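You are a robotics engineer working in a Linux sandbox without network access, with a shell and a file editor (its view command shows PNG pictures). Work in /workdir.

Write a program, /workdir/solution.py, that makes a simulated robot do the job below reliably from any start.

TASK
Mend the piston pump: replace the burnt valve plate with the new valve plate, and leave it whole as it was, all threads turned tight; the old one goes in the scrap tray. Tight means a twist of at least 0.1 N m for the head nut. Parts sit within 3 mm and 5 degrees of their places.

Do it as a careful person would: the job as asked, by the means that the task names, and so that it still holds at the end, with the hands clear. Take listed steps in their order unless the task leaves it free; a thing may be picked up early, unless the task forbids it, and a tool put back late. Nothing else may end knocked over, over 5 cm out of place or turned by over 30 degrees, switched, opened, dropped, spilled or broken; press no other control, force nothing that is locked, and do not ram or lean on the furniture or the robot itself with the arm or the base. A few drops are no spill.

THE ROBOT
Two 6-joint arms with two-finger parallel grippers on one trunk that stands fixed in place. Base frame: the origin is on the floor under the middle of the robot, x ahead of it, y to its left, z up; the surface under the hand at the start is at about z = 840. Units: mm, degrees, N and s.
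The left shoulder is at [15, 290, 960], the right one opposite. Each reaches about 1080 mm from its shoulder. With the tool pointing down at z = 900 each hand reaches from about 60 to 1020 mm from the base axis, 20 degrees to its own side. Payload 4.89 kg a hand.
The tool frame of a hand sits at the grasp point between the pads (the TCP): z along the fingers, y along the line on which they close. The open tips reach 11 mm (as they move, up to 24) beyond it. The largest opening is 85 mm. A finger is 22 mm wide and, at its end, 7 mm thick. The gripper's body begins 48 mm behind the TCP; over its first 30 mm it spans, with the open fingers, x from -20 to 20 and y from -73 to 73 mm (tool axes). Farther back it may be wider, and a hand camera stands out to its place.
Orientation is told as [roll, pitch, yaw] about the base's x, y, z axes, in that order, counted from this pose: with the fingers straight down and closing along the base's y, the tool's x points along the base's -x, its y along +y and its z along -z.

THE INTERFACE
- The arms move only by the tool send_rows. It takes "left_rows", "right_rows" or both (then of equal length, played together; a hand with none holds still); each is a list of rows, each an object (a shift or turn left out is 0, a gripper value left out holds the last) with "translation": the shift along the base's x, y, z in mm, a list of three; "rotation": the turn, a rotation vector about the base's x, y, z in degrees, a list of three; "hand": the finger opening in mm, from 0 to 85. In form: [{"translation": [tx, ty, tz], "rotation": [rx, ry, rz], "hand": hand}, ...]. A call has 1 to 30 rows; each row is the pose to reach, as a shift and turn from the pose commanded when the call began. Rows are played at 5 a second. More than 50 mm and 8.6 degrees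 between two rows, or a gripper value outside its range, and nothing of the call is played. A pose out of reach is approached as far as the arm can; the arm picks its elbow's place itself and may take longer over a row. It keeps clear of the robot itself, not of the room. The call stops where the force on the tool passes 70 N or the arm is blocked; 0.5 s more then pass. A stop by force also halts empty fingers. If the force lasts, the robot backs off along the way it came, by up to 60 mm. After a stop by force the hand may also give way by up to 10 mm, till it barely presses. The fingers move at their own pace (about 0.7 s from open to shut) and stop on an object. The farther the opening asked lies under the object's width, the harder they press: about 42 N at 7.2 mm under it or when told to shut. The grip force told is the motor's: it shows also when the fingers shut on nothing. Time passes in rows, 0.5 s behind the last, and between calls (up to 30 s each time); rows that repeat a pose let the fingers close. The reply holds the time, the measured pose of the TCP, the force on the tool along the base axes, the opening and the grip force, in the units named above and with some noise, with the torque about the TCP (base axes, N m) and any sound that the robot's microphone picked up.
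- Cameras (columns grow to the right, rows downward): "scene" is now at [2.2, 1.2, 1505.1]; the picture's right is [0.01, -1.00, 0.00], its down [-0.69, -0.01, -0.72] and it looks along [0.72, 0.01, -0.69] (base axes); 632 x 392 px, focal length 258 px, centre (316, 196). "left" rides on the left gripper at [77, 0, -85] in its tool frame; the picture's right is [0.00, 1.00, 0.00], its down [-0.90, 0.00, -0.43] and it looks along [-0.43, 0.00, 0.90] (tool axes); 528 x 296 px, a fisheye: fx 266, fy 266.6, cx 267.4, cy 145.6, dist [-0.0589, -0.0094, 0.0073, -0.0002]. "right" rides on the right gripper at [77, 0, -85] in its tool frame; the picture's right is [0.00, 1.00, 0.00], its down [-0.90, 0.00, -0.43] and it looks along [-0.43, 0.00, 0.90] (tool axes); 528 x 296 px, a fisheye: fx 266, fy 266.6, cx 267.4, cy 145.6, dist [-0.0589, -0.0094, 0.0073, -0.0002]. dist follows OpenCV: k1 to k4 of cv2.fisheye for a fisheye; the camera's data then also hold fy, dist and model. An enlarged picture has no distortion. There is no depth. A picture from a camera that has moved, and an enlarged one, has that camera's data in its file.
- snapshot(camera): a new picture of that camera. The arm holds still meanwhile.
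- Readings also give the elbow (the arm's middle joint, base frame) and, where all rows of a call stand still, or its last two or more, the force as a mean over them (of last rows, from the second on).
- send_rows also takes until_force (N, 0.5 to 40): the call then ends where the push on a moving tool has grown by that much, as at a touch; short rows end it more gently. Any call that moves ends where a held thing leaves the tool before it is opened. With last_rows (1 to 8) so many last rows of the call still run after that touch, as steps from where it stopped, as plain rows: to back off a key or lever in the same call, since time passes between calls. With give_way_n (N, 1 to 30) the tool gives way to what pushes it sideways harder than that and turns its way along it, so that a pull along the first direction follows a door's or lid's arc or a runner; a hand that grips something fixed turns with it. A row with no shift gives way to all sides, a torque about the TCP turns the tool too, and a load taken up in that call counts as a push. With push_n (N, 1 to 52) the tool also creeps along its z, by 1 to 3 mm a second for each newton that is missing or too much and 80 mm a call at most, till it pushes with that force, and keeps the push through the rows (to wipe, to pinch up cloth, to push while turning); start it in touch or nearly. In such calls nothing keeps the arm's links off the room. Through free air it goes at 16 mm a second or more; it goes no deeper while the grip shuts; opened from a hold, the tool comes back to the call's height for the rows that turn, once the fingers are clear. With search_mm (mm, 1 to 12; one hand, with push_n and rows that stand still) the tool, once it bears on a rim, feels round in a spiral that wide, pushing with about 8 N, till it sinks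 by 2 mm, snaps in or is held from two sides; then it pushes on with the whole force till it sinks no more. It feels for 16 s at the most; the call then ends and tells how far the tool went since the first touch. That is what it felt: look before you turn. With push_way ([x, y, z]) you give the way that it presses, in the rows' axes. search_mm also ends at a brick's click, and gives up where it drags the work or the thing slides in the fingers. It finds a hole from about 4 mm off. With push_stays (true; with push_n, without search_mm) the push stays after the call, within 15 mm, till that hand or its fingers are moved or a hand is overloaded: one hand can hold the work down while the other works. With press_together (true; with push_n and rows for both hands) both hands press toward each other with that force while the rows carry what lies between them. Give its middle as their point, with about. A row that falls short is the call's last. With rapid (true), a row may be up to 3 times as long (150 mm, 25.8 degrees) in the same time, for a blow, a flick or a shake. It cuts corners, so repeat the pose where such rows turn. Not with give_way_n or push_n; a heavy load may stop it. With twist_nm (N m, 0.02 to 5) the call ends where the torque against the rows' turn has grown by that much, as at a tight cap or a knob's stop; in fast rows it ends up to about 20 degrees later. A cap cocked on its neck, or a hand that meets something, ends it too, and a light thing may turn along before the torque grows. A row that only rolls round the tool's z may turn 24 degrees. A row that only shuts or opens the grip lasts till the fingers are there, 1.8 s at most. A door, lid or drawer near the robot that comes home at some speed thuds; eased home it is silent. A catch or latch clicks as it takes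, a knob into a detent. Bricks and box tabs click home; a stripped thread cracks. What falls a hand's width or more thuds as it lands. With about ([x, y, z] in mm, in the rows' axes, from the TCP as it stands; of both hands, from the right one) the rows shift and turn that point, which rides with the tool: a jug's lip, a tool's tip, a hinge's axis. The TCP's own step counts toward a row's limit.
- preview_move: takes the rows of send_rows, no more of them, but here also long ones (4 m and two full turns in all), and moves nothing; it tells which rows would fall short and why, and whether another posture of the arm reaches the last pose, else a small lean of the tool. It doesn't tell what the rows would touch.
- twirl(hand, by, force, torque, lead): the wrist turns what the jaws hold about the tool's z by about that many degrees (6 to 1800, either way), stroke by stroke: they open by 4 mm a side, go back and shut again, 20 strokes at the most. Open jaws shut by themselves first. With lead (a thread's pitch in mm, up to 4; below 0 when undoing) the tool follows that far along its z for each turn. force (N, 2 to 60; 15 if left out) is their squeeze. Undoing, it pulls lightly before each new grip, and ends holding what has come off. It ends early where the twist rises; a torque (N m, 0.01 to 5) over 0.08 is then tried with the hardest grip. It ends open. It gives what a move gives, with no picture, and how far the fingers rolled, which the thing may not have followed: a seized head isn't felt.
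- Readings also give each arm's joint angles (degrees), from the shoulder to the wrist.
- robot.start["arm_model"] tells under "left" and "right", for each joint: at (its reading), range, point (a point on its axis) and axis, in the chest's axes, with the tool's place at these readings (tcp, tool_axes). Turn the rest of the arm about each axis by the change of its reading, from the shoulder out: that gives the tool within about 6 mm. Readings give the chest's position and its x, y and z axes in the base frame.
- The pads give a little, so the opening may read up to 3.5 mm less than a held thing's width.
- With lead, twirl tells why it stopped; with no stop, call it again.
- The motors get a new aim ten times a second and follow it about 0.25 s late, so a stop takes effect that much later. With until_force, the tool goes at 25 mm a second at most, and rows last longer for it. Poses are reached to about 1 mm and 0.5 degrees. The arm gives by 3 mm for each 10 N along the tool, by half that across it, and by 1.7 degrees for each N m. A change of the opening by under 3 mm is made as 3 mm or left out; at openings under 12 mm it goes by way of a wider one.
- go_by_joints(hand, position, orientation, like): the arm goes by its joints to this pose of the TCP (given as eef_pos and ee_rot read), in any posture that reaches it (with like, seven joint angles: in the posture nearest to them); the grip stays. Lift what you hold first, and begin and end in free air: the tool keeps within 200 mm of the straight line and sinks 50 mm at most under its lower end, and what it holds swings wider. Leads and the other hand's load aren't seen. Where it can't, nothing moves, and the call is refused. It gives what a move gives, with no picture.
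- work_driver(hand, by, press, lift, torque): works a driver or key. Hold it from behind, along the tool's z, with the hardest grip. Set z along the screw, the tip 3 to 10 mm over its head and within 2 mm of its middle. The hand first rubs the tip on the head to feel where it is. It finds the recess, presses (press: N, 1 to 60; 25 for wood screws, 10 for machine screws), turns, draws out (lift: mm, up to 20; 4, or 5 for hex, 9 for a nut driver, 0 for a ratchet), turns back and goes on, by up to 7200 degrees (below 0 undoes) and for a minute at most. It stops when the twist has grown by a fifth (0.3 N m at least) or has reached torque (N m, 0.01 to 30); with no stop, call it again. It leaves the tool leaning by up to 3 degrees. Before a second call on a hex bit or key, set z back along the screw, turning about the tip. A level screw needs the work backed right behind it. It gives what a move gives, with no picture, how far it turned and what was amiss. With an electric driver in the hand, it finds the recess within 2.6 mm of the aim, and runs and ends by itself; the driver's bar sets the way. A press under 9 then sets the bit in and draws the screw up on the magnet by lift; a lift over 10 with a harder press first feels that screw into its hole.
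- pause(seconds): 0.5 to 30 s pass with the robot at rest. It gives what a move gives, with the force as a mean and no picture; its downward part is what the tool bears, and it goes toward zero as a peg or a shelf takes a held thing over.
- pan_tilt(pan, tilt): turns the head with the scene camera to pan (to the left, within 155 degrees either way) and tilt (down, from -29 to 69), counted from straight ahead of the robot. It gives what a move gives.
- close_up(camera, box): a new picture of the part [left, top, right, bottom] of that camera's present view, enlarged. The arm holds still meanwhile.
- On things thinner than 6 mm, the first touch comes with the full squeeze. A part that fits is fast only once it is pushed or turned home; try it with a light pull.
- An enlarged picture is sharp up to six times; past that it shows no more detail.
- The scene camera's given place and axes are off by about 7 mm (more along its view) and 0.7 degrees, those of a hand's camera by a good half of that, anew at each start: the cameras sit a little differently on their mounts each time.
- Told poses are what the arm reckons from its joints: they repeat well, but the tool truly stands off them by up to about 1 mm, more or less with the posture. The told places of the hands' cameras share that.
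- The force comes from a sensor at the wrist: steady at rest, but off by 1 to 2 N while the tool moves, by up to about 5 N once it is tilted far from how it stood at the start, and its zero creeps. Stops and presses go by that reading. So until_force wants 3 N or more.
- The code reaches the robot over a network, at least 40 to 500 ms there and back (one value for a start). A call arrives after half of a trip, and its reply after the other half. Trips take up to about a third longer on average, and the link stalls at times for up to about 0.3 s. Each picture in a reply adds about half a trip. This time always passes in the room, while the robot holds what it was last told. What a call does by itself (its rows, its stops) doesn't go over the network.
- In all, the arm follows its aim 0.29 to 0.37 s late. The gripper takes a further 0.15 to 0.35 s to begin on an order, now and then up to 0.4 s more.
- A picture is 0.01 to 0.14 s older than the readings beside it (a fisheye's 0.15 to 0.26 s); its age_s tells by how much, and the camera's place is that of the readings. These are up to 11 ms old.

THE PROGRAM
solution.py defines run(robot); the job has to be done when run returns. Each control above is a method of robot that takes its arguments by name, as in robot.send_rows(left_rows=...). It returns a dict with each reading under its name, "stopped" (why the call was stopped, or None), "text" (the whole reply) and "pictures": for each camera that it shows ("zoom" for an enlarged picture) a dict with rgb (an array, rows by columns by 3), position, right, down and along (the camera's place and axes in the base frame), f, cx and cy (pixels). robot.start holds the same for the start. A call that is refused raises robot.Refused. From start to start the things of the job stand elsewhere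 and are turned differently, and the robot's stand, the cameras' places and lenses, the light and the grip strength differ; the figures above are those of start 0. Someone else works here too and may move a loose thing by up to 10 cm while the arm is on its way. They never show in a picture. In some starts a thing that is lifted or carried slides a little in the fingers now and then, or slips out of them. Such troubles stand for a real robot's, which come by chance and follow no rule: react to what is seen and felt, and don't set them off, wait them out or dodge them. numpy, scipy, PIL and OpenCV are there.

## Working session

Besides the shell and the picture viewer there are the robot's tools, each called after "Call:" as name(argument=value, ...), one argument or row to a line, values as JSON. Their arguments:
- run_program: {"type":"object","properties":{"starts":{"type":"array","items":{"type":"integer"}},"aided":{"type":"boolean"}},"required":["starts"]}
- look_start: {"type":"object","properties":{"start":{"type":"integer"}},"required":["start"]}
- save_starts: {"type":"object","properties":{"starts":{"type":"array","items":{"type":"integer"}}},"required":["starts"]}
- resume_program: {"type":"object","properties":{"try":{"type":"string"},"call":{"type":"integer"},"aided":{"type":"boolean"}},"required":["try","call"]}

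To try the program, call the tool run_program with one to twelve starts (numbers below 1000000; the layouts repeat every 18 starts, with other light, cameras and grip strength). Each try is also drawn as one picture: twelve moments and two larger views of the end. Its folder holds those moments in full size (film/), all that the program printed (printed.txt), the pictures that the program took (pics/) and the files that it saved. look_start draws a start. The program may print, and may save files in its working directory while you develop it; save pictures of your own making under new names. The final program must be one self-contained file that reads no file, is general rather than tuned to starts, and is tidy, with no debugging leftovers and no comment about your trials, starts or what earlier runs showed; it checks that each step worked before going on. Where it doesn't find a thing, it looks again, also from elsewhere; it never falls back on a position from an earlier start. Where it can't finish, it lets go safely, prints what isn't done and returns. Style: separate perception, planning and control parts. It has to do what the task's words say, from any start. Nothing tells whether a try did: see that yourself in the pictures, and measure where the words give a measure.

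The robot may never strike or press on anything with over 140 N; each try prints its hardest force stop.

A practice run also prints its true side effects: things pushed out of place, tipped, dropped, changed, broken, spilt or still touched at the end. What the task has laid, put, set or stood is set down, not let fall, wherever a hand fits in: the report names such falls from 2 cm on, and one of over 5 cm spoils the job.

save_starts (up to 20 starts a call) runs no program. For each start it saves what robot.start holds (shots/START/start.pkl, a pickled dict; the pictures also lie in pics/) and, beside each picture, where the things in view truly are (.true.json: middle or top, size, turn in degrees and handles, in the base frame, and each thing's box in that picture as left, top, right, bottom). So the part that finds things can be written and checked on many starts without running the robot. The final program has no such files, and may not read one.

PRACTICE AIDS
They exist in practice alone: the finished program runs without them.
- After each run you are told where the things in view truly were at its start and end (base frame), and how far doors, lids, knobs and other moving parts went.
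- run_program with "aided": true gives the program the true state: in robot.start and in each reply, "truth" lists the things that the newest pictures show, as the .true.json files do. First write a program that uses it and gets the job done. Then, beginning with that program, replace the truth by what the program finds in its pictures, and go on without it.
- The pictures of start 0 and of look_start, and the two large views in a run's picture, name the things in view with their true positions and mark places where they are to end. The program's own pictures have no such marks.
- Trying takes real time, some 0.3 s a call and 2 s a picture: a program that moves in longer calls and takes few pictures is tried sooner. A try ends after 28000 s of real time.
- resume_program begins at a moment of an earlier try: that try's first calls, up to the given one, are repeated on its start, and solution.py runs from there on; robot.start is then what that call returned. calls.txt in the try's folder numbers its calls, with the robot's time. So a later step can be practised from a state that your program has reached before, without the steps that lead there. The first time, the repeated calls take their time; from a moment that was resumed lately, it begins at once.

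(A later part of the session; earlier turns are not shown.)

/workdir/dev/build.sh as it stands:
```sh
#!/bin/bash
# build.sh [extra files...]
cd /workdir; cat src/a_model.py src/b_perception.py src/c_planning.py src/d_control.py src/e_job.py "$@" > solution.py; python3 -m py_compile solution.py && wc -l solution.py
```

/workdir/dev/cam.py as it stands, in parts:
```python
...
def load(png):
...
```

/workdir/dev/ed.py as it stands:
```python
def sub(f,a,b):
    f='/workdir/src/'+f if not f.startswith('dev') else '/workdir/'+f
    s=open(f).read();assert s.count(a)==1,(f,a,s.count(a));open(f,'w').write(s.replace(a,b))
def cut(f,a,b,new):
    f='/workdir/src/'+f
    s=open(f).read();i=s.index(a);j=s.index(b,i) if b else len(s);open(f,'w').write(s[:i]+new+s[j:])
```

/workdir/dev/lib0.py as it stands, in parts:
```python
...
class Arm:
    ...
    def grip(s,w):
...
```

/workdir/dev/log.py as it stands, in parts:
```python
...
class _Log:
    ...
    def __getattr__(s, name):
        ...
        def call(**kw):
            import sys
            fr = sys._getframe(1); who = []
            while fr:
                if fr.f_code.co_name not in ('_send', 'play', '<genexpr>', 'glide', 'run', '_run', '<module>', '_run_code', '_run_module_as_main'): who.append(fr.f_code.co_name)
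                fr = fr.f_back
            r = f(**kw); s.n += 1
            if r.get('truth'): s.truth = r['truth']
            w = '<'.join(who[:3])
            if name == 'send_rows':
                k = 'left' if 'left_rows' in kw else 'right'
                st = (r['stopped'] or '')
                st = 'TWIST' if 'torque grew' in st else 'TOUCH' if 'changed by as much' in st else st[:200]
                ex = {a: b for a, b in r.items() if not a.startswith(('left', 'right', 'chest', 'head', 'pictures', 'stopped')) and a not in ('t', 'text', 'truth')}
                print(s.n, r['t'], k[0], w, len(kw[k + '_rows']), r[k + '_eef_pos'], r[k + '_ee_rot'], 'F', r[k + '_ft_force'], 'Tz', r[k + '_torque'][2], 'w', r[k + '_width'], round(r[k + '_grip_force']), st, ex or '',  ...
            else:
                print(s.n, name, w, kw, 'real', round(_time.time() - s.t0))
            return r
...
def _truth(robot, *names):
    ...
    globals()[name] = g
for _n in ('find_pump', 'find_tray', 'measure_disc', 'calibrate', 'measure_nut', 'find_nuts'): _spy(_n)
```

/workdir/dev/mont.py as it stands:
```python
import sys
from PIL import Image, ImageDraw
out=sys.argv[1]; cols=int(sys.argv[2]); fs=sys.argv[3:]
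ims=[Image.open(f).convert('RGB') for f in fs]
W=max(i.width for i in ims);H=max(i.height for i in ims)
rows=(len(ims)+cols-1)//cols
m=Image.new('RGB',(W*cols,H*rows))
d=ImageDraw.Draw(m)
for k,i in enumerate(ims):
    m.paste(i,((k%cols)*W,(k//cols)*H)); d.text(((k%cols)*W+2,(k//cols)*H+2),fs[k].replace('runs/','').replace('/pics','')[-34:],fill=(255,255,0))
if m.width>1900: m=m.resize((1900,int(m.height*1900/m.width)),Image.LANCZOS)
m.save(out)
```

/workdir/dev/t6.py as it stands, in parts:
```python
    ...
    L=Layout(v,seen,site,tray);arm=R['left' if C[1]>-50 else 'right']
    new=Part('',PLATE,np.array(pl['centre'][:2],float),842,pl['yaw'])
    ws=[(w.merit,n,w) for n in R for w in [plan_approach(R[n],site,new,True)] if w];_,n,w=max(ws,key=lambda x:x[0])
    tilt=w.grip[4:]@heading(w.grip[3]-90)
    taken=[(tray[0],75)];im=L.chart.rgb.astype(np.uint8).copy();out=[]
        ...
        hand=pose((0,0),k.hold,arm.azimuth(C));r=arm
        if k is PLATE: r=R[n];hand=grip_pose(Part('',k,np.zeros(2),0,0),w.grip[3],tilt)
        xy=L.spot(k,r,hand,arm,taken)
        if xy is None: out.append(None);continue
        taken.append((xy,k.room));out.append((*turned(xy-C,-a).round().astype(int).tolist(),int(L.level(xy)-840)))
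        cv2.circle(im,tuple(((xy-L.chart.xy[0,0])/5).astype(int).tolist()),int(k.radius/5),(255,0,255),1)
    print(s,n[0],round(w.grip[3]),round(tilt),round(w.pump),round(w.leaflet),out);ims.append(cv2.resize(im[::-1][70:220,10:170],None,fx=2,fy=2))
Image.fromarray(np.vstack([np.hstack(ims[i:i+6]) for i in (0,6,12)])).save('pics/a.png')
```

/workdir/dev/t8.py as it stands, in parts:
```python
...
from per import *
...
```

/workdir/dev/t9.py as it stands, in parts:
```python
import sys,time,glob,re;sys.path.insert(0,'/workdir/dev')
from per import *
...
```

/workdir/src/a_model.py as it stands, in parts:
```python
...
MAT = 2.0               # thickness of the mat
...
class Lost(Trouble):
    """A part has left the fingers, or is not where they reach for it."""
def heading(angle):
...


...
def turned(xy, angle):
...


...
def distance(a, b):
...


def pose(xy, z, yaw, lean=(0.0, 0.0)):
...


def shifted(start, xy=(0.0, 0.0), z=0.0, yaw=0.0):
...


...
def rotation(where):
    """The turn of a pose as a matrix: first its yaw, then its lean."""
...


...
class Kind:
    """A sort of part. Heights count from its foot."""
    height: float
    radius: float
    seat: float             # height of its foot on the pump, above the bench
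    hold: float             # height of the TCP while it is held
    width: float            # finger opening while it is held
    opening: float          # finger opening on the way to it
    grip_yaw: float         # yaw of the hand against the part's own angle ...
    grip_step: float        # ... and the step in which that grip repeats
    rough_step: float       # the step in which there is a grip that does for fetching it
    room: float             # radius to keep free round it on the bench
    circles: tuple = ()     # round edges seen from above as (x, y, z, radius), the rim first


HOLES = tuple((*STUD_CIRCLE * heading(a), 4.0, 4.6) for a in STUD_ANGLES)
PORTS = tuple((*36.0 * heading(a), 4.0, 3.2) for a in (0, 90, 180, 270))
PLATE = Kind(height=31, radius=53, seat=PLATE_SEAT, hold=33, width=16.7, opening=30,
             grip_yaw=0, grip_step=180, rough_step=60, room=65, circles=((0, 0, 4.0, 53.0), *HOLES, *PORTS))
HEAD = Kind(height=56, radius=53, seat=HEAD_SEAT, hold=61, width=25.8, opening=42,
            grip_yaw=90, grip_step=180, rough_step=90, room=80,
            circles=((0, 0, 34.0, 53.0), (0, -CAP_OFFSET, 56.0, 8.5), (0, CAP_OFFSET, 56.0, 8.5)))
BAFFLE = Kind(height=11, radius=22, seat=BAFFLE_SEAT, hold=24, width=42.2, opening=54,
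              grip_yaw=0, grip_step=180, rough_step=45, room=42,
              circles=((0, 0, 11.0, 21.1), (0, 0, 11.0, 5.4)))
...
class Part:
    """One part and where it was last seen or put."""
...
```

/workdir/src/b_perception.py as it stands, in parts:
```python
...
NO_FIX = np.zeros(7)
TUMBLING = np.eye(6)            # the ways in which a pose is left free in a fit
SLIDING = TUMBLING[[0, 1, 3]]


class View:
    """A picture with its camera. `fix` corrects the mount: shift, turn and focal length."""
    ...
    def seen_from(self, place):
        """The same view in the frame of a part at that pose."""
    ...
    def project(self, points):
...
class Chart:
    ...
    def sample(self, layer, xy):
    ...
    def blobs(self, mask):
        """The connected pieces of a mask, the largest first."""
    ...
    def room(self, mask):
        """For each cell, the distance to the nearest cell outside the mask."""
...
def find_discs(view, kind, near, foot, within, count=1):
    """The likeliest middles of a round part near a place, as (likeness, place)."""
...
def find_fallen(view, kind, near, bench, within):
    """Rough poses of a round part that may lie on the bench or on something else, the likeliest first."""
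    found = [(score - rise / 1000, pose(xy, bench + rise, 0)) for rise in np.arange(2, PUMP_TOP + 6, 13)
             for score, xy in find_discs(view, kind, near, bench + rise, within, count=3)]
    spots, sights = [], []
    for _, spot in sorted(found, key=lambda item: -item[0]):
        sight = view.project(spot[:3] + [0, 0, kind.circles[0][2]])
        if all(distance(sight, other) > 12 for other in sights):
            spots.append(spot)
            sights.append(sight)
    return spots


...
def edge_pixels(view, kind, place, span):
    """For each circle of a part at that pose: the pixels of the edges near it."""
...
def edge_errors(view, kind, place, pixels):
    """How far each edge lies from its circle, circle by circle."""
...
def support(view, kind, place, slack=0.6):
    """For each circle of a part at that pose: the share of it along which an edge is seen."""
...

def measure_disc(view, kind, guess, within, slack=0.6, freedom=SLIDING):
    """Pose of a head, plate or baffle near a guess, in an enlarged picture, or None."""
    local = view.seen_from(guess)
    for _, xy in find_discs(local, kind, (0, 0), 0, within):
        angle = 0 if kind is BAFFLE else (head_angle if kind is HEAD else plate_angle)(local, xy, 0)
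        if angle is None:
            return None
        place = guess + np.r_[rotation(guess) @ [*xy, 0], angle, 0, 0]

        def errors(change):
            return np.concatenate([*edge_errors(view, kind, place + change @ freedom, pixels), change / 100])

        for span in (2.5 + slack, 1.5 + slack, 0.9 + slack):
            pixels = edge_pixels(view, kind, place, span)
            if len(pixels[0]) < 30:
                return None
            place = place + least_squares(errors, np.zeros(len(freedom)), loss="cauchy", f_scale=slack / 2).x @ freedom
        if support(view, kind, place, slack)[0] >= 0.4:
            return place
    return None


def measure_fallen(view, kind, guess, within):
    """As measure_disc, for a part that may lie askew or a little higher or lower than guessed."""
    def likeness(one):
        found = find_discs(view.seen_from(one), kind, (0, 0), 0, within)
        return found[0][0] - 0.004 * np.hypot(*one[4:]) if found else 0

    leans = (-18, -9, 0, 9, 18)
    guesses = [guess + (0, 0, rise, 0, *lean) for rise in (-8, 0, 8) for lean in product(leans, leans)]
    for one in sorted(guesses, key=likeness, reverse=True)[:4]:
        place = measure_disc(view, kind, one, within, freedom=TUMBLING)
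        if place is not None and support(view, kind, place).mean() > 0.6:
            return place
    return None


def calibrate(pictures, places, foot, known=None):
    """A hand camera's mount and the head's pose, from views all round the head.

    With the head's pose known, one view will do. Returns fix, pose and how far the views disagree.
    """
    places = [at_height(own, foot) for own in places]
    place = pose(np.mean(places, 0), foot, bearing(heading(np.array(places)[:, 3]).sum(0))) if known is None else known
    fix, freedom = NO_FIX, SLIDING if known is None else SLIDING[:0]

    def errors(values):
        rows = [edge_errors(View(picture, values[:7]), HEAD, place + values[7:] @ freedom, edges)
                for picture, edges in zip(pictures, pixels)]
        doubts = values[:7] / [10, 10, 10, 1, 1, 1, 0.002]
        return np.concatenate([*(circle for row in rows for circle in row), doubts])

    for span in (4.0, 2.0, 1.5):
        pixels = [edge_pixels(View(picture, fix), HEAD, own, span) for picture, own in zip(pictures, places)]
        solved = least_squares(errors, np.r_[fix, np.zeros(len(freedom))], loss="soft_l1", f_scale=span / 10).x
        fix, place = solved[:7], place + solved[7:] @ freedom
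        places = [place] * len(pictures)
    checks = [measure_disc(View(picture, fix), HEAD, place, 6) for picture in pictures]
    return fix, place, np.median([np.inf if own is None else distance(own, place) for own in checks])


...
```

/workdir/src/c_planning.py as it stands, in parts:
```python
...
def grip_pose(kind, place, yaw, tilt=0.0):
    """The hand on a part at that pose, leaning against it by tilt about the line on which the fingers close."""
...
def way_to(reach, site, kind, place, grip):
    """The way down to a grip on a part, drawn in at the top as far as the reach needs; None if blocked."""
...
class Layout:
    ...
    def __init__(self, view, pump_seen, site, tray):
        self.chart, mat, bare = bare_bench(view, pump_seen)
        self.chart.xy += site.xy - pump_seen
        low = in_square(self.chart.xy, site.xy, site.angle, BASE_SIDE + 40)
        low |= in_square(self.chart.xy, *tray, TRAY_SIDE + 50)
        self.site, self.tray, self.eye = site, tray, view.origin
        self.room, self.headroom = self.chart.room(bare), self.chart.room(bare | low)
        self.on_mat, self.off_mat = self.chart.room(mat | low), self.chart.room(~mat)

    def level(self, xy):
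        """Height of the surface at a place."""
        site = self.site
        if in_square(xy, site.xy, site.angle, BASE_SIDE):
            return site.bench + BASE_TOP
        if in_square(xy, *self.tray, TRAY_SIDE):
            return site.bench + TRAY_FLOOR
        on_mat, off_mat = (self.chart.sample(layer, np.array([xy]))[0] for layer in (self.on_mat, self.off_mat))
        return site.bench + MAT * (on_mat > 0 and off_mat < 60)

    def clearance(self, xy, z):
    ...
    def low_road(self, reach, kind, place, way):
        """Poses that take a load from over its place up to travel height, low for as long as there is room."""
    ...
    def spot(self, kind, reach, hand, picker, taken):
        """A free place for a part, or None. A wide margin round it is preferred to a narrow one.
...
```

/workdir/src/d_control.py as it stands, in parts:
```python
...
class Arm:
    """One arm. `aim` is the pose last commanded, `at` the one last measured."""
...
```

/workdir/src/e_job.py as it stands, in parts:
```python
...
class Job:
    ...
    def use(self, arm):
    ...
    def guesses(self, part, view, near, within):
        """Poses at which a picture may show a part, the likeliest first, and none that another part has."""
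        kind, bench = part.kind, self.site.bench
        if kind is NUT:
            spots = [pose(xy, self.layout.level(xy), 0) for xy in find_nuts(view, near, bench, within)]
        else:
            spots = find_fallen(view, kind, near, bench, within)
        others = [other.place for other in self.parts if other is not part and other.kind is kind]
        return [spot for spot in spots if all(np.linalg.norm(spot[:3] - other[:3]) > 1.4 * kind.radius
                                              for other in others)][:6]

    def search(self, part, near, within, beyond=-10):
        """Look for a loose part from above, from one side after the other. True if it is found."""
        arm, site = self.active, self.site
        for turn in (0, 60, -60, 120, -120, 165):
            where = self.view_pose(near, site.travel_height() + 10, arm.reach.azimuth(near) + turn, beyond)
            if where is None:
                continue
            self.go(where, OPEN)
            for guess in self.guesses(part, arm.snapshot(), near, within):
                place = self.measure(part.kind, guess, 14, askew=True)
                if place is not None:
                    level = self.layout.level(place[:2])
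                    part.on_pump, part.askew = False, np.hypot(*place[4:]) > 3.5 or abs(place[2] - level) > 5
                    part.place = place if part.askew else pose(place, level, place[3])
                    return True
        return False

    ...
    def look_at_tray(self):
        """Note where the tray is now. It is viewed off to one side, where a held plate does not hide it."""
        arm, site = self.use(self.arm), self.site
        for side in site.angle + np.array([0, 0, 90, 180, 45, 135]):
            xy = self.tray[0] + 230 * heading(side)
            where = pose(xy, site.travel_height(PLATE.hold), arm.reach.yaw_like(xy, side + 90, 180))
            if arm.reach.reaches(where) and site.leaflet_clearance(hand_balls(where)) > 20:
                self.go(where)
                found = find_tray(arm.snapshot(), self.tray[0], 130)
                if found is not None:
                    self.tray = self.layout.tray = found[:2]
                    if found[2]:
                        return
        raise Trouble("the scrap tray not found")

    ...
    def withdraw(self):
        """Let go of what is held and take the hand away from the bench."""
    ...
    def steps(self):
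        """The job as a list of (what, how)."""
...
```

```bash
cd /workdir && cat > /tmp/e5.py <<'EOF'
import sys; sys.path.insert(0,'/workdir/dev')
from ed import *
J='e_job.py'
sub(J,'''        others = [other.place for other in self.parts if other is not part and other.kind is kind]
        return [spot for spot in spots if all(np.linalg.norm(spot[:3] - other[:3]) > 1.4 * kind.radius
                                              for other in others)][:6]
''','''        others = [other.kind.rim(other.place) for other in self.parts if other is not part]
        apart = max(12, kind.radius / 2)
        return [spot for spot in spots if np.linalg.norm(others - kind.rim(spot), axis=1).min() > apart][:6]
''')
sub('a_model.py','''the rim first

''','''the rim first

    def rim(self, place):
        """The middle of the topmost wide edge of such a part at that pose."""
        return place[:3] + [0, 0, self.circles[0][2] if self.circles else 0]

''')
sub('b_perception.py','view.project(spot[:3] + [0, 0, kind.circles[0][2]])','view.project(kind.rim(spot))')
sub('dev/t6.py',"new=Part('',PLATE,np.array(pl['centre'][:2],float),842,pl['yaw'])","new=Part('',PLATE,pose(pl['centre'],842,pl['yaw']))")
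sub('dev/t6.py',"tilt=w.grip[4:]@heading(w.grip[3]-90)","tilt=w.tilt")
sub('dev/t6.py',"grip_pose(Part('',k,np.zeros(2),0,0),w.grip[3],tilt)","grip_pose(k,np.zeros(6),w.grip[3],tilt)")
sub('dev/t6.py',"int(L.level(xy)-840)))","int(L.level(xy)-840)));P=pose(xy,840,0);rd=L.low_road(r,k,P,way_to(r,site,k,P,shifted(hand,xy,840)));out[-1]+=(int(distance(rd[0],rd[-2])),)")
EOF
python3 /tmp/e5.py; python3 dev/t6.py; ls dev; grep -l "resume\|pickle" dev/*.py
```

```text
0 r 76 20 32 9 [(-195, -195, 0, 20), (-355, -185, 0, 240), (-150, -55, 2, 20), (-240, -290, 0, 139), (-305, -295, 0, 219), (-270, -350, 0, 180), (-370, -305, 0, 340)]
1 l -42 5 31 136 [(-185, -195, 0, 39), (-345, -160, 0, 59), (-150, -55, 2, 19), (-270, -255, 0, 220), (-330, -280, 0, 280), (-395, -270, 0, 320), (-375, -330, 0, 340)]
2 r 58 15 24 -1 [(-195, -200, 0, 100), (-355, -170, 0, 220), (-150, -55, 2, 19), (-110, -150, 0, 19), (-270, -275, 0, 219), (-330, -295, 0, 280), (-395, -285, 0, 340)]
3 l -28 25 34 123 [(-130, -195, 0, 60), (-290, -190, 0, 179), (-150, -55, 2, 20), (-240, -300, 0, 260), (-305, -310, 0, 300), (-365, -285, 0, 339), (-405, -220, 0, 320)]
4 l -44 18 42 138 [(-145, -200, 0, 80), (-305, -180, 0, 180), (-170, -55, 2, 39), (-225, -270, 0, 220), (-285, -300, 0, 280), (-350, -290, 0, 319), (-425, -180, 0, 340)]
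5 l -82 30 31 148 [(-190, -195, 0, 40), (-350, -180, 0, 220), (-150, -50, 2, 20), (-250, -280, 0, 139), (-310, -300, 0, 219), (-270, -350, 0, 199), (-375, -300, 0, 300)]
6 l -71 22 50 161 [(-225, -200, 0, 39), (-385, -185, 0, 260), (-150, -60, 2, 19), (-240, -305, 0, 80), (-300, -275, 0, 160), (-295, -340, 0, 160), (-355, -310, 0, 220)]
7 l -30 15 39 131 [(-160, -195, 0, 40), (-320, -175, 0, 200), (-150, -55, 2, 20), (-240, -265, 0, 179), (-300, -295, 0, 260), (-270, -350, 0, 240), (-365, -285, 0, 339)]
8 l -63 2 32 200 [(-250, -195, 0, 139), (-410, -180, 0, 39), (-150, -50, 2, 20), (-240, -300, 0, 40), (-305, -285, 0, 120), (-285, -345, 0, 120), (-370, -295, 0, 200)]
9 l -21 22 39 133 [(-165, -195, 0, 79), (-325, -170, 0, 200), (-150, -50, 2, 20), (-245, -265, 0, 220), (-305, -290, 0, 280), (-270, -345, 0, 260), (-370, -280, 0, 340)]
10 l -50 15 33 106 [(-150, -190, 0, 80), (-310, -170, 0, 180), (-150, -50, 2, 20), (-230, -260, 0, 179), (-295, -290, 0, 260), (-360, -280, 0, 300), (-430, -160, 0, 320)]
11 l -44 40 32 98 [(-245, -260, 0, 59), (-375, -165, 0, 79), (-150, -55, 2, 19), (-215, -155, 0, 100), (-345, -290, 0, 220), (-270, -135, 0, 0), (-395, -330, 0, 280)]
12 l -62 40 119 166 [(-240, -295, 0, 60), (-355, -180, 0, 220), (-150, -55, 2, 20), (-185, -150, 0, 100), (-235, -190, 0, 180), (-125, -135, 0, 60), (-345, -300, 0, 320)]
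13 l 14 10 169 138 [(-209, -202, 0, 119), (198, 92, 2, 39), (-148, -71, 2, 0), (-131, -145, 0, 39), (-293, -159, 0, 0), (-290, 134, 0, 140), (-311, -219, 0, 220)]
14 l -41 8 33 131 [(-205, -200, 0, 39), (-365, -165, 0, 60), (-150, -55, 2, 19), (-290, -260, 0, 160), (-350, -285, 0, 240), (-240, -300, 0, 120), (-415, -275, 0, 339)]
15 r 76 15 29 26 [(-190, -195, 0, 19), (-350, -180, 0, 220), (-150, -55, 2, 20), (-250, -280, 0, 159), (-310, -300, 0, 240), (-270, -350, 0, 199), (-370, -320, 0, 300)]
16 l -57 20 67 163 [(-125, -200, 0, 59), (-285, -195, 0, 179), (-150, -55, 2, 20), (-240, -305, 0, 260), (-305, -315, 0, 300), (-405, -185, 0, 320), (-365, -285, 0, 339)]
17 l -38 18 61 140 [(-240, -220, 0, 19), (-395, -175, 0, 19), (-150, -55, 2, 19), (-325, -280, 0, 160), (-275, -320, 0, 100), (-345, -340, 0, 200), (-380, -285, 0, 180)]
build.sh
cam.py
corr0.npy
ed.py
full.py
lay.py
lib0.py
lib1.py
lib2.py
log.py
mont.py
per.py
src_ctx3
t1.py
t2.py
t3.py
t4.py
t5.py
t6.py
t7.py
t8.py
t9.py
test1.py
test2.py
test3.py
test4.py
dev/lay.py
dev/t5.py
dev/t6.py
dev/t7.py
```

```bash
cd /workdir && cat > dev/harness.py <<'EOF'
import pickle
DROPS={};FROM=None;UNTIL=99
def run(robot):
    robot=_Log(robot)
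    if FROM:
        job=pickle.load(open(FROM[0]+'/state_%d.pkl'%FROM[1],'rb'));job.robot=robot
        for a in job.arms: a.robot=robot
    else: job=Job(robot)
    todo=[]
    if not hasattr(Arm,'_send0'): Arm._send0=Arm._send
    def send(self,rows,guards):
        if job.held and todo:
            k=job.held.kind
            for i,(w,o) in enumerate(rows):
                if todo[0](distance(w,job.site.xy),w[2]-job.site.bench-k.hold,job.held):
                    todo.pop(0);print('DROP at',np.round(w))
                    rest=(rows[i+1:i+3]+[rows[-1]]*2)[:2]
                    Arm._send0(self,rows[:i]+[(w,min(85,self.width+25))]+[(x,None) for x,_ in rest],{})
                    job.held=None;self.robot.pause(seconds=0.5)
                    raise Lost('dev drop')
        return Arm._send0(self,rows,guards)
    Arm._send=send
    try:
        for i,(what,how) in enumerate(job.steps()):
            if FROM and i<FROM[1]: continue
            if i>UNTIL: break
            job.robot=None
            for a in job.arms: a.robot=None
            if i in (2,4,8,9,11,12,13,14,15): pickle.dump(job,open('state_%d.pkl'%i,'wb'))
            job.robot=robot
            for a in job.arms: a.robot=robot
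            print('==',i,what,'after call',robot.n);todo[:]=DROPS.get(i,[])
            how()
            if 'find' not in what: _truth(robot,what.split()[-1][:4].replace('head','pad'))
        print('DONE')
    except (Trouble,robot.Refused) as e: print('STOPPED',e)
    todo[:]=[]
    job.withdraw()
EOF
cat > dev/cfg.py <<'EOF'
UNTIL=14
DROPS={2:[lambda d,h,p:d>140 and 150<h<185 and turned(_J[0].active.aim[:2]-_J[0].site.xy,-_J[0].site.angle)[0]<0],
 4:[lambda d,h,p:d>200 and h<80],
 8:[lambda d,h,p:h>195],
 9:[lambda d,h,p:d>70],
 11:[lambda d,h,p:d>110],
 12:[lambda d,h,p:d<45],
 14:[lambda d,h,p:d<165 and h>195]}
_J=[];_init=Job.__init__
def _i(s,r): _init(s,r);_J[:]=[s]
Job.__init__=_i
EOF
sed -i "s/for _n in ('find_pump', 'find_tray', 'measure_disc', 'calibrate', 'measure_nut', 'find_nuts')/for _n in ('find_pump', 'find_tray', 'measure_disc', 'measure_fallen', 'calibrate', 'measure_nut', 'find_nuts')/" dev/log.py
dev/build.sh dev/log.py dev/harness.py dev/cfg.py
```

```text
1496 solution.py
```

Call:
run_program(
  starts=[3],
  aided=true,
)

```text
start 3: the program crashed; ended at 45 s after 24 calls; force stops 0; side effects: none; picture: runs/024_start3/film.png
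truly, at the start (base frame, mm): valve plate middle [941.0, -49.0, 857.0], turned 92.0 degrees; pad head middle [725.0, -100.0, 1000.0], turned 180.0 degrees; head nut middle [697.0, -134.0, 1015.0], turned 180.0 degrees; head nut middle [753.0, -134.0, 1015.0], turned 180.0 degrees; head nut middle [759.0, -72.0, 1015.0], turned 180.0 degrees; head nut middle [691.0, -72.0, 1015.0], turned 180.0 degrees; burnt valve plate middle [725.0, -100.0, 983.0], turned 180.0 degrees; scrap top [542.0, -25.0, 846.0], turned 180.0 degrees; vice jaw middle [260.0, -90.0, 910.0], slid to 0.0 (shut 0.0, open 80.0); scrap tray middle [542.0, -25.0, 856.0], turned 180.0 degrees; vice screw bar middle [185.0, -90.0, 886.0], turned to 0.0 degrees (shut 0.0, open 200.0)
truly, at the end (base frame, mm): valve plate middle [941.0, -49.0, 857.0], turned 92.0 degrees; pad head middle [725.0, -100.0, 1000.0], turned 180.0 degrees; head nut middle [697.0, -134.0, 1015.0], turned 180.0 degrees; head nut middle [753.0, -134.0, 1015.0], turned 180.0 degrees; head nut middle [759.0, -72.0, 1015.0], turned 180.0 degrees; head nut middle [691.0, -72.0, 1015.0], turned 180.0 degrees; burnt valve plate middle [725.0, -100.0, 983.0], turned 180.0 degrees; scrap top [542.0, -25.0, 846.0], turned 180.0 degrees; piston pump leaflet middle [824.0, -325.0, 947.0], turned -173.0 degrees; scrap tray middle [542.0, -25.0, 856.0], turned 180.0 degrees; spare ring pliers grip middle [1021.0, -358.0, 845.0], turned to -0.0 degrees (shut 0.0, open 9.0)
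truly, parts that move: vice jaw slides from 0 (shut) to 80 (open) mm: 0 at the start, 0 to 0 on the way, 0 at the end; vice screw bar turns from 0 (shut) to 200 (open) degrees: 0 at the start, 0 to 0 on the way, 0 at the end; spare ring pliers grip turns from 0 (shut) to 9 (open) degrees: -0 at the start, -0 to -0 on the way, -0 at the end
.51, 0.0, 0.0] 0.0s
    calibrate [972.0] -> [[4.24, 5.65, 1.54, 0.83, -0.05, -0.19, 0.0], [724.73, -99.28, 972.0, 0.2, 0.0, 0.0], 0.1] 0.3s
18 32.8 r send<move<travel 11 [688.6, -99.7, 1069.2] [0.2, 0.0, 0.2] F [0.1, 0.3, -0.4] Tz -0.01 w 3.6 0   real 30
19 34.0 r send<move<feel_head 1 [688.8, -99.8, 1060.6] [0.2, 0.0, 0.3] F [0.1, 0.3, 0.2] Tz 0.0 w 3.6 0   real 30
20 36.0 r send<feel<feel_head 5 [688.7, -99.5, 1037.9] [0.2, 0.0, 0.3] F [0.3, 0.2, 0.5] Tz 0.02 w 3.6 0   real 32
21 38.0 r send<feel<feel_head 11 [688.4, -99.7, 1030.9] [0.1, 0.0, 0.3] F [0.2, 0.0, 0.6] Tz 0.01 w 0.0 6 TOUCH  real 39
    measure_disc [[724.73, -99.28, 972.1, 0.19, 0.0, 0.0], 6] -> [724.48, -99.29, 972.1, 0.65, 0.0, 0.0] 0.0s
    measure_disc [[724.73, -99.28, 972.1, 0.19, 0.0, 0.0], 6] -> [724.73, -99.24, 972.1, 0.13, 0.0, 0.0] 0.0s
    measure_disc [[724.73, -99.28, 972.1, 0.19, 0.0, 0.0], 6] -> [724.82, -99.26, 972.1, -0.13, 0.0, 0.0] 0.0s
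    measure_disc [[724.73, -99.28, 972.1, 0.19, 0.0, 0.0], 6] -> [724.68, -99.23, 972.1, 0.29, 0.0, 0.0] 0.0s
    measure_disc [[724.73, -99.28, 972.1, 0.19, 0.0, 0.0], 6] -> [724.88, -99.29, 972.1, 0.17, 0.0, 0.0] 0.0s
    measure_disc [[724.73, -99.28, 972.1, 0.19, 0.0, 0.0], 6] -> [724.62, -99.28, 972.1, 0.47, 0.0, 0.0] 0.0s
    calibrate [972.1] -> [[4.23, 5.7, 1.47, 0.83, -0.04, -0.19, 0.0], [724.73, -99.28, 972.1, 0.19, 0.0, 0.0], 0.1] 0.3s
== 1 find the new valve plate after call 21
22 41.8 r send<move<travel 9 [792.1, -80.8, 1079.5] [0.1, -0.1, 15.3] F [0.1, 0.0, -0.2] Tz 0.0 w 85.1 0   real 48
23 snapshot snapshot<search<find_new_plate {'camera': 'right'} real 50
24 close_up close_up<measure<search {'camera': 'right', 'box': [206, 141, 309, 244]} real 54
    measure_disc [[938.73, -48.78, 842.1, 0.0, 0.0, 0.0], 14] -> [940.03, -47.05, 840.53, 271.89, 0.02, 0.47] 0.1s
    measure_fallen [[938.73, -48.78, 842.1, 0.0, 0.0, 0.0], 14] -> [940.03, -47.05, 840.53, 271.89, 0.02, 0.47] 0.6s
Traceback (most recent call last):
  File "solution.py", line 1476, in run
    if i in (2,4,8,9,11,12,13,14,15): pickle.dump(job,open('state_%d.pkl'%i,'wb'))
                                      ~~~~~~~~~~~^^^^^^^^^^^^^^^^^^^^^^^^^^^^^^^^^
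_pickle.PicklingError: Can't pickle <class '<run_path>.Job'>: import of module '<run_path>' failed
```

```bash
cd /workdir && python3 - <<'EOF'
import sys; sys.path.insert(0,'/workdir/dev')
from ed import *
sub('dev/harness.py','DROPS={};','''_G=globals();_KEEP=('Job','Arm','Reach','Site','Layout','Chart','Part','View','PLATE','HEAD','BAFFLE','NUT','NO_FIX')
def _enc(o,memo):
    for n in _KEEP:
        if o is _G[n]: return ('@',n)
    if type(o).__name__ in _KEEP:
        if id(o) in memo: return ('#',id(o))
        memo[id(o)]=1
        return ('$',id(o),type(o).__name__,{k:_enc(v,memo) for k,v in vars(o).items()})
    return [_enc(v,memo) for v in o] if isinstance(o,list) else o
def _dec(o,memo):
    if isinstance(o,tuple) and isinstance(o[0],str):
        if o[0]=='@': return _G[o[1]]
        if o[0]=='#': return memo[o[1]]
        x=memo[o[1]]=object.__new__(_G[o[2]]);x.__dict__.update({k:_dec(v,memo) for k,v in o[3].items()});return x
    return [_dec(v,memo) for v in o] if isinstance(o,list) else o
DROPS={};''')
sub('dev/harness.py',"job=pickle.load(open(FROM[0]+'/state_%d.pkl'%FROM[1],'rb'));","job=_dec(pickle.load(open(FROM[0]+'/state_%d.pkl'%FROM[1],'rb')),{});")
sub('dev/harness.py',"pickle.dump(job,","pickle.dump(_enc(job,{}),")
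sub('dev/log.py',"('_send', 'play',","('_send', 'send', 'play',")
EOF
dev/build.sh dev/log.py dev/harness.py dev/cfg.py
```

```text
1511 solution.py
```

Call:
run_program(
  starts=[3],
  aided=true,
)

```text
start 3: the program ran to its end; ended at 86 s after 44 calls; force stops 0; side effects: none; picture: runs/025_start3/film.png
truly, at the start (base frame, mm): valve plate middle [941.0, -49.0, 857.0], turned 92.0 degrees; pad head middle [725.0, -100.0, 1000.0], turned 180.0 degrees; head nut middle [697.0, -134.0, 1015.0], turned 180.0 degrees; head nut middle [753.0, -134.0, 1015.0], turned 180.0 degrees; head nut middle [759.0, -72.0, 1015.0], turned 180.0 degrees; head nut middle [691.0, -72.0, 1015.0], turned 180.0 degrees; burnt valve plate middle [725.0, -100.0, 983.0], turned 180.0 degrees; scrap top [542.0, -25.0, 846.0], turned 180.0 degrees; vice jaw middle [260.0, -90.0, 910.0], slid to 0.0 (shut 0.0, open 80.0); scrap tray middle [542.0, -25.0, 856.0], turned 180.0 degrees; vice screw bar middle [185.0, -90.0, 886.0], turned to 0.0 degrees (shut 0.0, open 200.0)
truly, at the end (base frame, mm): valve plate middle [941.0, -49.0, 857.0], turned 92.0 degrees; pad head middle [725.0, -100.0, 1000.0], turned 180.0 degrees; head nut middle [697.0, -134.0, 1015.0], turned 180.0 degrees; head nut middle [753.0, -134.0, 1015.0], turned 180.0 degrees; head nut middle [759.0, -72.0, 1015.0], turned 180.0 degrees; head nut middle [691.0, -72.0, 1015.0], turned 180.0 degrees; burnt valve plate middle [725.0, -100.0, 983.0], turned 180.0 degrees; scrap top [542.0, -25.0, 846.0], turned 180.0 degrees
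truly, parts that move: vice jaw slides from 0 (shut) to 80 (open) mm: 0 at the start, 0 to 0 on the way, 0 at the end; vice screw bar turns from 0 (shut) to 200 (open) degrees: 0 at the start, 0 to 0 on the way, 0 at the end; spare ring pliers grip turns from 0 (shut) to 9 (open) degrees: -0 at the start, -0 to -0 on the way, -0 at the end
.74, -99.19, 972.4, 0.02, 0.0, 0.0]] -> [[1.7, 5.08, -4.93, 1.14, 0.07, 0.01, 0.0], [724.74, -99.19, 972.4, 0.02, 0.0, 0.0], 0.03] 0.1s
28 59.2 l move<travel<go 5 [889.3, -27.4, 1079.4] [0.2, -22.3, -28.5] F [-0.5, -0.2, 0.0] Tz 0.03 w 85.1 0   real 64
29 61.0 l move<pick<carry 4 [931.5, -42.4, 943.0] [0.3, -22.3, -28.5] F [-0.2, -0.1, 0.1] Tz 0.03 w 85.1 0   real 65
30 close_up close_up<measure<pick {'camera': 'left', 'box': [158, 0, 364, 206]} real 66
    measure_disc [[940.0, -47.36, 840.4, 271.71, 0.0, 0.0], 14] -> None 0.1s
31 63.5 l move<pick<carry 4 [889.7, -27.1, 1078.5] [-0.2, -22.6, -28.2] F [-0.3, 0.3, -0.1] Tz 0.0 w 85.1 0   real 68
Trying again: the new valve plate not found.
32 65.0 l move<travel<go 1 [889.6, -27.2, 1078.6] [-0.2, -22.6, -28.3] F [-0.3, 0.4, 0.2] Tz -0.03 w 85.1 0   real 69
33 66.8 l move<pick<carry 4 [931.8, -43.0, 943.1] [-0.2, -22.6, -28.3] F [-0.8, 0.0, 0.1] Tz 0.04 w 85.1 0   real 70
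34 close_up close_up<measure<pick {'camera': 'left', 'box': [160, 0, 366, 206]} real 71
    measure_disc [[940.0, -47.36, 840.4, 271.71, 0.0, 0.0], 14] -> None 0.1s
35 69.2 l move<pick<carry 4 [889.5, -27.4, 1078.8] [-0.2, -22.6, -28.2] F [0.0, 0.2, -0.7] Tz 0.01 w 85.1 0   real 73
Trying again: the new valve plate not found.
36 70.6 l move<travel<go 1 [889.2, -27.6, 1079.0] [-0.2, -22.6, -28.3] F [-0.2, 0.1, -0.3] Tz 0.0 w 85.1 0   real 74
37 72.4 l move<pick<carry 4 [931.7, -42.6, 943.9] [0.3, -22.4, -28.5] F [-0.8, -0.6, 0.6] Tz 0.06 w 85.1 0   real 75
38 close_up close_up<measure<pick {'camera': 'left', 'box': [159, 0, 364, 205]} real 76
    measure_disc [[940.0, -47.36, 840.4, 271.71, 0.0, 0.0], 14] -> None 0.1s
39 74.8 l move<pick<carry 4 [889.7, -27.4, 1078.4] [0.3, -22.4, -28.4] F [0.8, -0.2, -0.6] Tz -0.01 w 85.1 0   real 77
Trying again: the new valve plate not found.
40 76.2 l move<travel<go 1 [889.6, -27.5, 1078.7] [0.3, -22.4, -28.4] F [-0.5, 0.2, -0.1] Tz 0.01 w 85.1 0   real 78
41 78.1 l move<pick<carry 4 [931.4, -42.9, 942.3] [-0.2, -22.4, -27.8] F [-0.2, 0.5, -0.4] Tz -0.01 w 85.1 0   real 79
42 close_up close_up<measure<pick {'camera': 'left', 'box': [159, 0, 366, 207]} real 80
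    measure_disc [[940.0, -47.36, 840.4, 271.71, 0.0, 0.0], 14] -> None 0.1s
43 80.5 l move<pick<carry 4 [889.7, -27.3, 1078.1] [-0.2, -22.6, -28.2] F [-0.2, -0.2, -0.4] Tz 0.02 w 85.1 0   real 82
STOPPED the new valve plate not found
44 86.0 l move<travel<rest 22 [359.3, 479.3, 1289.9] [-0.3, -0.2, 37.4] F [0.3, 0.0, -0.1] Tz 0.0 w 85.1 0   real 85
```

```bash
cd /workdir && P=runs/025_start3/pics; ls $P | grep png | tail -8; python3 dev/mont.py pics/a.png 3 $(ls $P/*zoom.png | tail -6 | head -3); grep -A3 "find the new" runs/025_start3/printed.txt | cut -c1-200
```

```text
022_zoom.png
030_right.png
031_zoom.png
036_zoom.png
039_zoom.png
044_zoom.png
049_zoom.png
054_zoom.png
== 1 find the new valve plate after call 21
22 41.6 r move<travel<go 9 [792.2, -80.9, 1079.6] [0.1, 0.2, 15.4] F [0.2, 0.0, -0.2] Tz -0.01 w 85.1 0   real 47
23 snapshot snapshot<search<find_new_plate {'camera': 'right'} real 48
24 close_up close_up<measure<search {'camera': 'right', 'box': [206, 142, 309, 245]} real 52
```

View /workdir/pics/a.png

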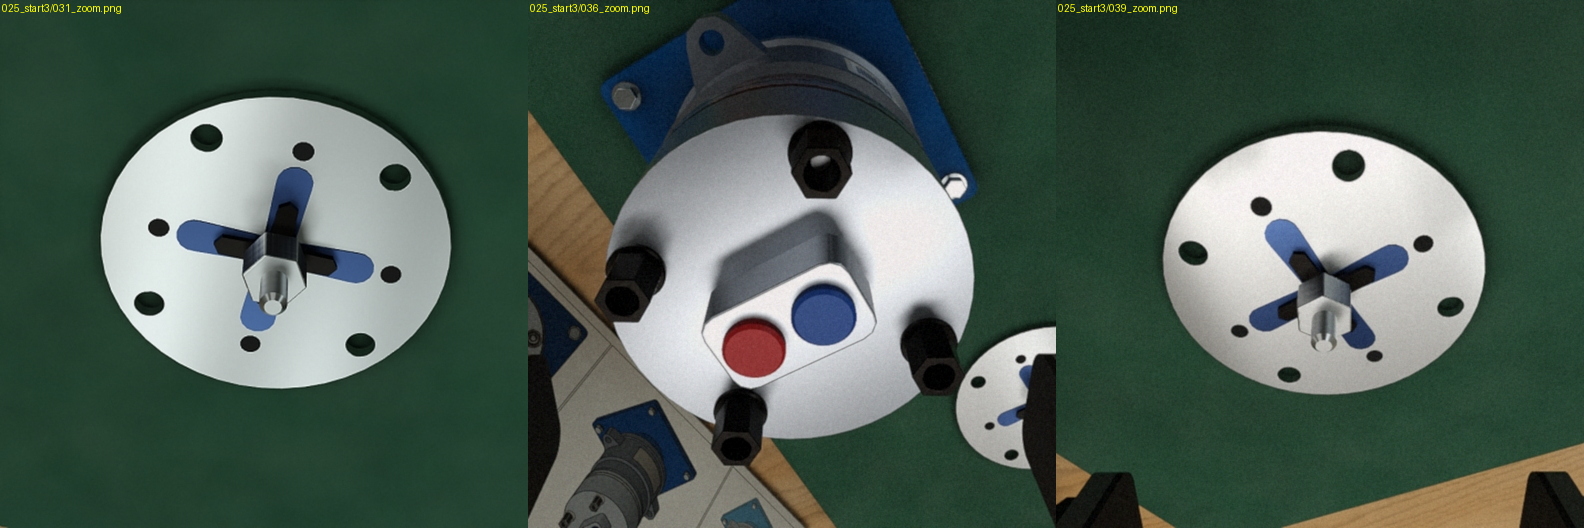

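```bash
cd /workdir && cat > /tmp/e6.py <<'EOF'
import sys; sys.path.insert(0,'/workdir/dev')
from ed import *
cut('b_perception.py','def measure_disc','def measure_fallen','''def measure_disc(view, kind, guess, within, slack=0.6, askew=False):
    """Pose of a head, plate or baffle near a guess, in an enlarged picture, or None.

    Unless it may lie askew, it is taken to have the guessed level and lean.
    """
    def errors(change):
        return np.concatenate([*edge_errors(view, kind, place + change @ freedom, pixels), change / 100])

    local, freedom = view.seen_from(guess), np.eye(6 if askew else 4, 6)
    found = find_discs(local, kind, (0, 0), 0, within)
    if not found:
        return None
    xy = found[0][1]
    angle = 0 if kind is BAFFLE else (head_angle if kind is HEAD else plate_angle)(local, xy, 0)
    if angle is None:
        return None
    place = guess + np.r_[rotation(guess) @ [*xy, 0], angle, 0, 0]
    for span in (2.5 + slack, 1.5 + slack, 0.9 + slack):
        pixels = edge_pixels(view, kind, place, span)
        if len(pixels[0]) < 30:
            return None
        place = place + least_squares(errors, np.zeros(len(freedom)), loss="cauchy", f_scale=slack / 2).x @ freedom
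    shares, sight = support(view, kind, place, slack), kind.rim(place) - view.origin
    if askew:
        return place if shares.mean() > 0.6 else None
    if shares[0] < 0.4 or abs(place[2] - guess[2]) > 12 * slack:
        return None
    return place + np.r_[sight * (guess[2] - place[2]) / sight[2], 0, 0, 0]


''')
cut('b_perception.py','    for one in sorted(guesses, key=likeness','def calibrate','''    places = (measure_disc(view, kind, one, within, askew=True) for one in sorted(guesses, key=likeness)[:-5:-1])
    return next((place for place in places if place is not None), None)


''')
sub('b_perception.py','''TUMBLING = np.eye(6)            # the ways in which a pose is left free in a fit
SLIDING = TUMBLING[[0, 1, 3]]
''','')
sub('b_perception.py','NO_FIX, SLIDING if known is None else SLIDING[:0]','NO_FIX, np.eye(6)[[0, 1, 3] if known is None else []]')
sub('c_planning.py','''self.chart.room(~mat)
''','''self.chart.room(~mat)
        self.mat = cv2.convexHull(self.chart.xy[mat & self.chart.blobs(mat | low)[0]].astype(np.float32))
''')
sub('c_planning.py','''        on_mat, off_mat = (self.chart.sample(layer, np.array([xy]))[0] for layer in (self.on_mat, self.off_mat))
        return site.bench + MAT * (on_mat > 0 and off_mat < 60)
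''','''        return site.bench + MAT * (cv2.pointPolygonTest(self.mat, xy.tolist(), False) > 0)
''')
sub('e_job.py','''        arm, site = self.active, self.site
        for turn in (0, 60, -60, 120, -120, 165):''','''        arm, site = self.use(self.arm), self.site
        for turn in (0, 60, -60, 120, -120, 165):''')
sub('dev/t6.py',"    print(s,n[0]","    cv2.polylines(im,[((L.mat[:,0]-L.chart.xy[0,0])/5).astype(np.int32)],True,(255,255,0));out=L.level(new.xy)\n    print(s,n[0]")
EOF
cp dev/per.py dev/per_old.py; python3 /tmp/e6.py; cat src/a_model.py src/b_perception.py > dev/per.py; python3 - <<'EOF'
import sys;sys.path.insert(0,'/workdir/dev')
import per,per_old
from cam import load
import numpy as np
np.set_printoptions(suppress=True,precision=2,linewidth=200)
fix=np.array([1.7, 5.08, -4.93, 1.14, 0.07, 0.01, 0.0])
for m in (per_old,per):
  for z in (838,840.4,842.4,844): print(m.__name__,z,m.measure_disc(m.View(load('runs/025_start3/pics/039_zoom.png'),fix),m.PLATE,m.pose((940,-47),z,0),14))
print(per.measure_fallen(per.View(load('runs/025_start3/pics/039_zoom.png'),fix),per.PLATE,per.pose((940,-47),842,0),14))
EOF
python3 dev/t8.py | head -9; python3 dev/t6.py | tr '\n' ';'
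```

```text
per_old 838 None
per_old 840.4 None
per_old 842.4 [941.06 -48.99 842.4  272.01   0.     0.  ]
per_old 844 [940.21 -48.47 844.   272.03   0.     0.  ]
per 838 [944.01 -50.69 838.   272.03   0.     0.  ]
per 840.4 [942.45 -49.78 840.4  272.03   0.     0.  ]
per 842.4 [941.15 -49.02 842.4  272.03   0.     0.  ]
per 844 [940.11 -48.41 844.   272.02   0.     0.  ]
[940.   -48.35 844.22 272.01   0.52   0.87]
214 [840.2  344.95 849.62  45.17  -4.97   7.53] [1.   0.67 0.67]
219 [840.84 343.31 848.97  45.09  -5.71   7.15] [1.   0.67 0.67]
226 None False
232 [842.57 342.72 849.55  45.09  -5.64   6.39] [1.   0.67 0.71]
245 [843.85 344.05 850.1   45.22  -4.96   5.99] [0.88 0.71 0.71]
227 None False
194 [740.16  74.83 842.81  -0.    -0.31   1.19] [1.   0.92]
182 [791.13 -59.49 839.92  74.33   0.94  -0.24] [1.   0.92 1.   1.   1.   1.   1.   1.   1.  ]
206 [870.45 430.29 841.18  85.58  -0.08   0.19] [1.   0.71 0.75]
0 r 76 20 32 9 842.0;1 l -42 5 31 136 842.0;2 r 58 15 24 -1 842.0;3 l -28 25 34 123 842.0;4 l -44 18 42 138 842.0;5 l -82 30 31 148 842.0;6 l -71 22 50 161 842.0;7 l -30 15 39 131 842.0;8 l -63 2 32 200 842.0;9 l -21 22 39 133 842.0;10 l -50 15 33 106 842.0;11 l -44 40 32 98 842.0;12 l -62 40 119 166 842.0;13 l 14 10 169 138 842.0;14 l -41 8 33 131 842.0;15 r 76 15 29 26 842.0;16 l -57 20 67 163 842.0;17 l -38 18 61 140 842.0;
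```

View /workdir/pics/a.png

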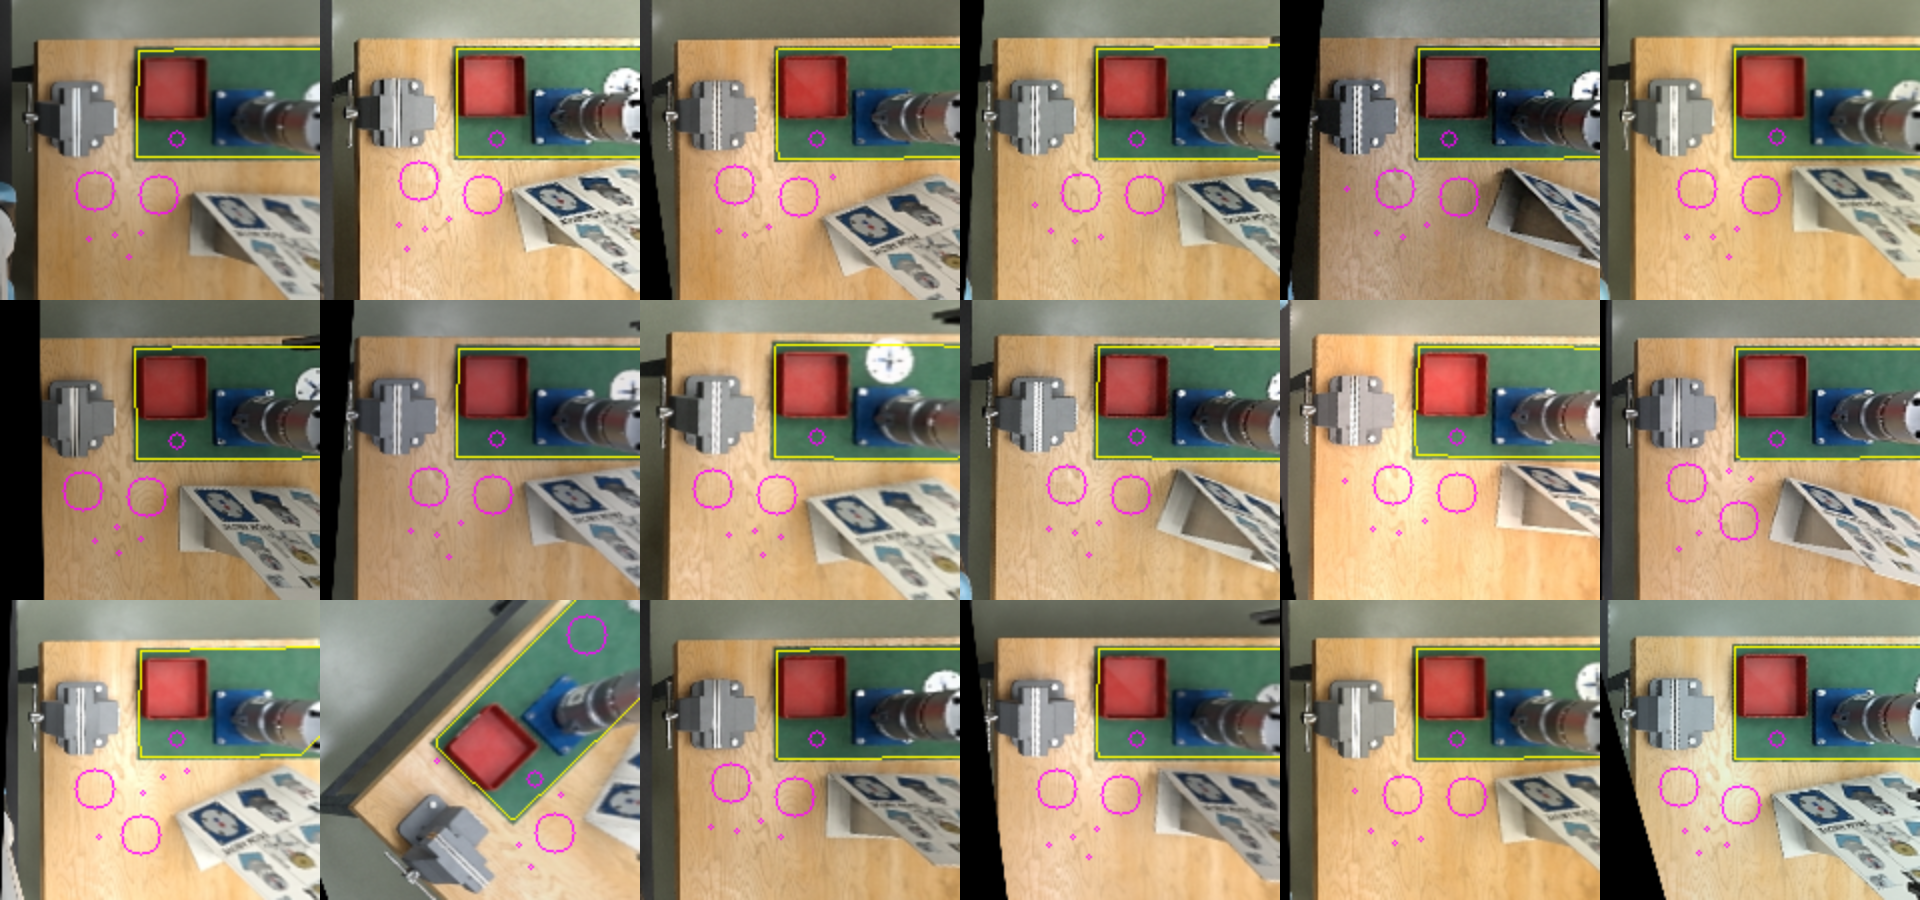

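```bash
cd /workdir && dev/build.sh dev/log.py dev/harness.py dev/cfg.py; cat > dev/brief.sh <<'EOF'
#!/bin/bash
# brief.sh run : the gist of a logged run
grep -E "^==|DROP|^Look|^Try|STOPPED|^Stopped|DONE|mended|^      T|fallen|While|left the tool|limit|heard|Error" /workdir/runs/$1/printed.txt | cut -c1-${2:-170}
EOF
chmod +x dev/brief.sh
```

```text
1514 solution.py
```

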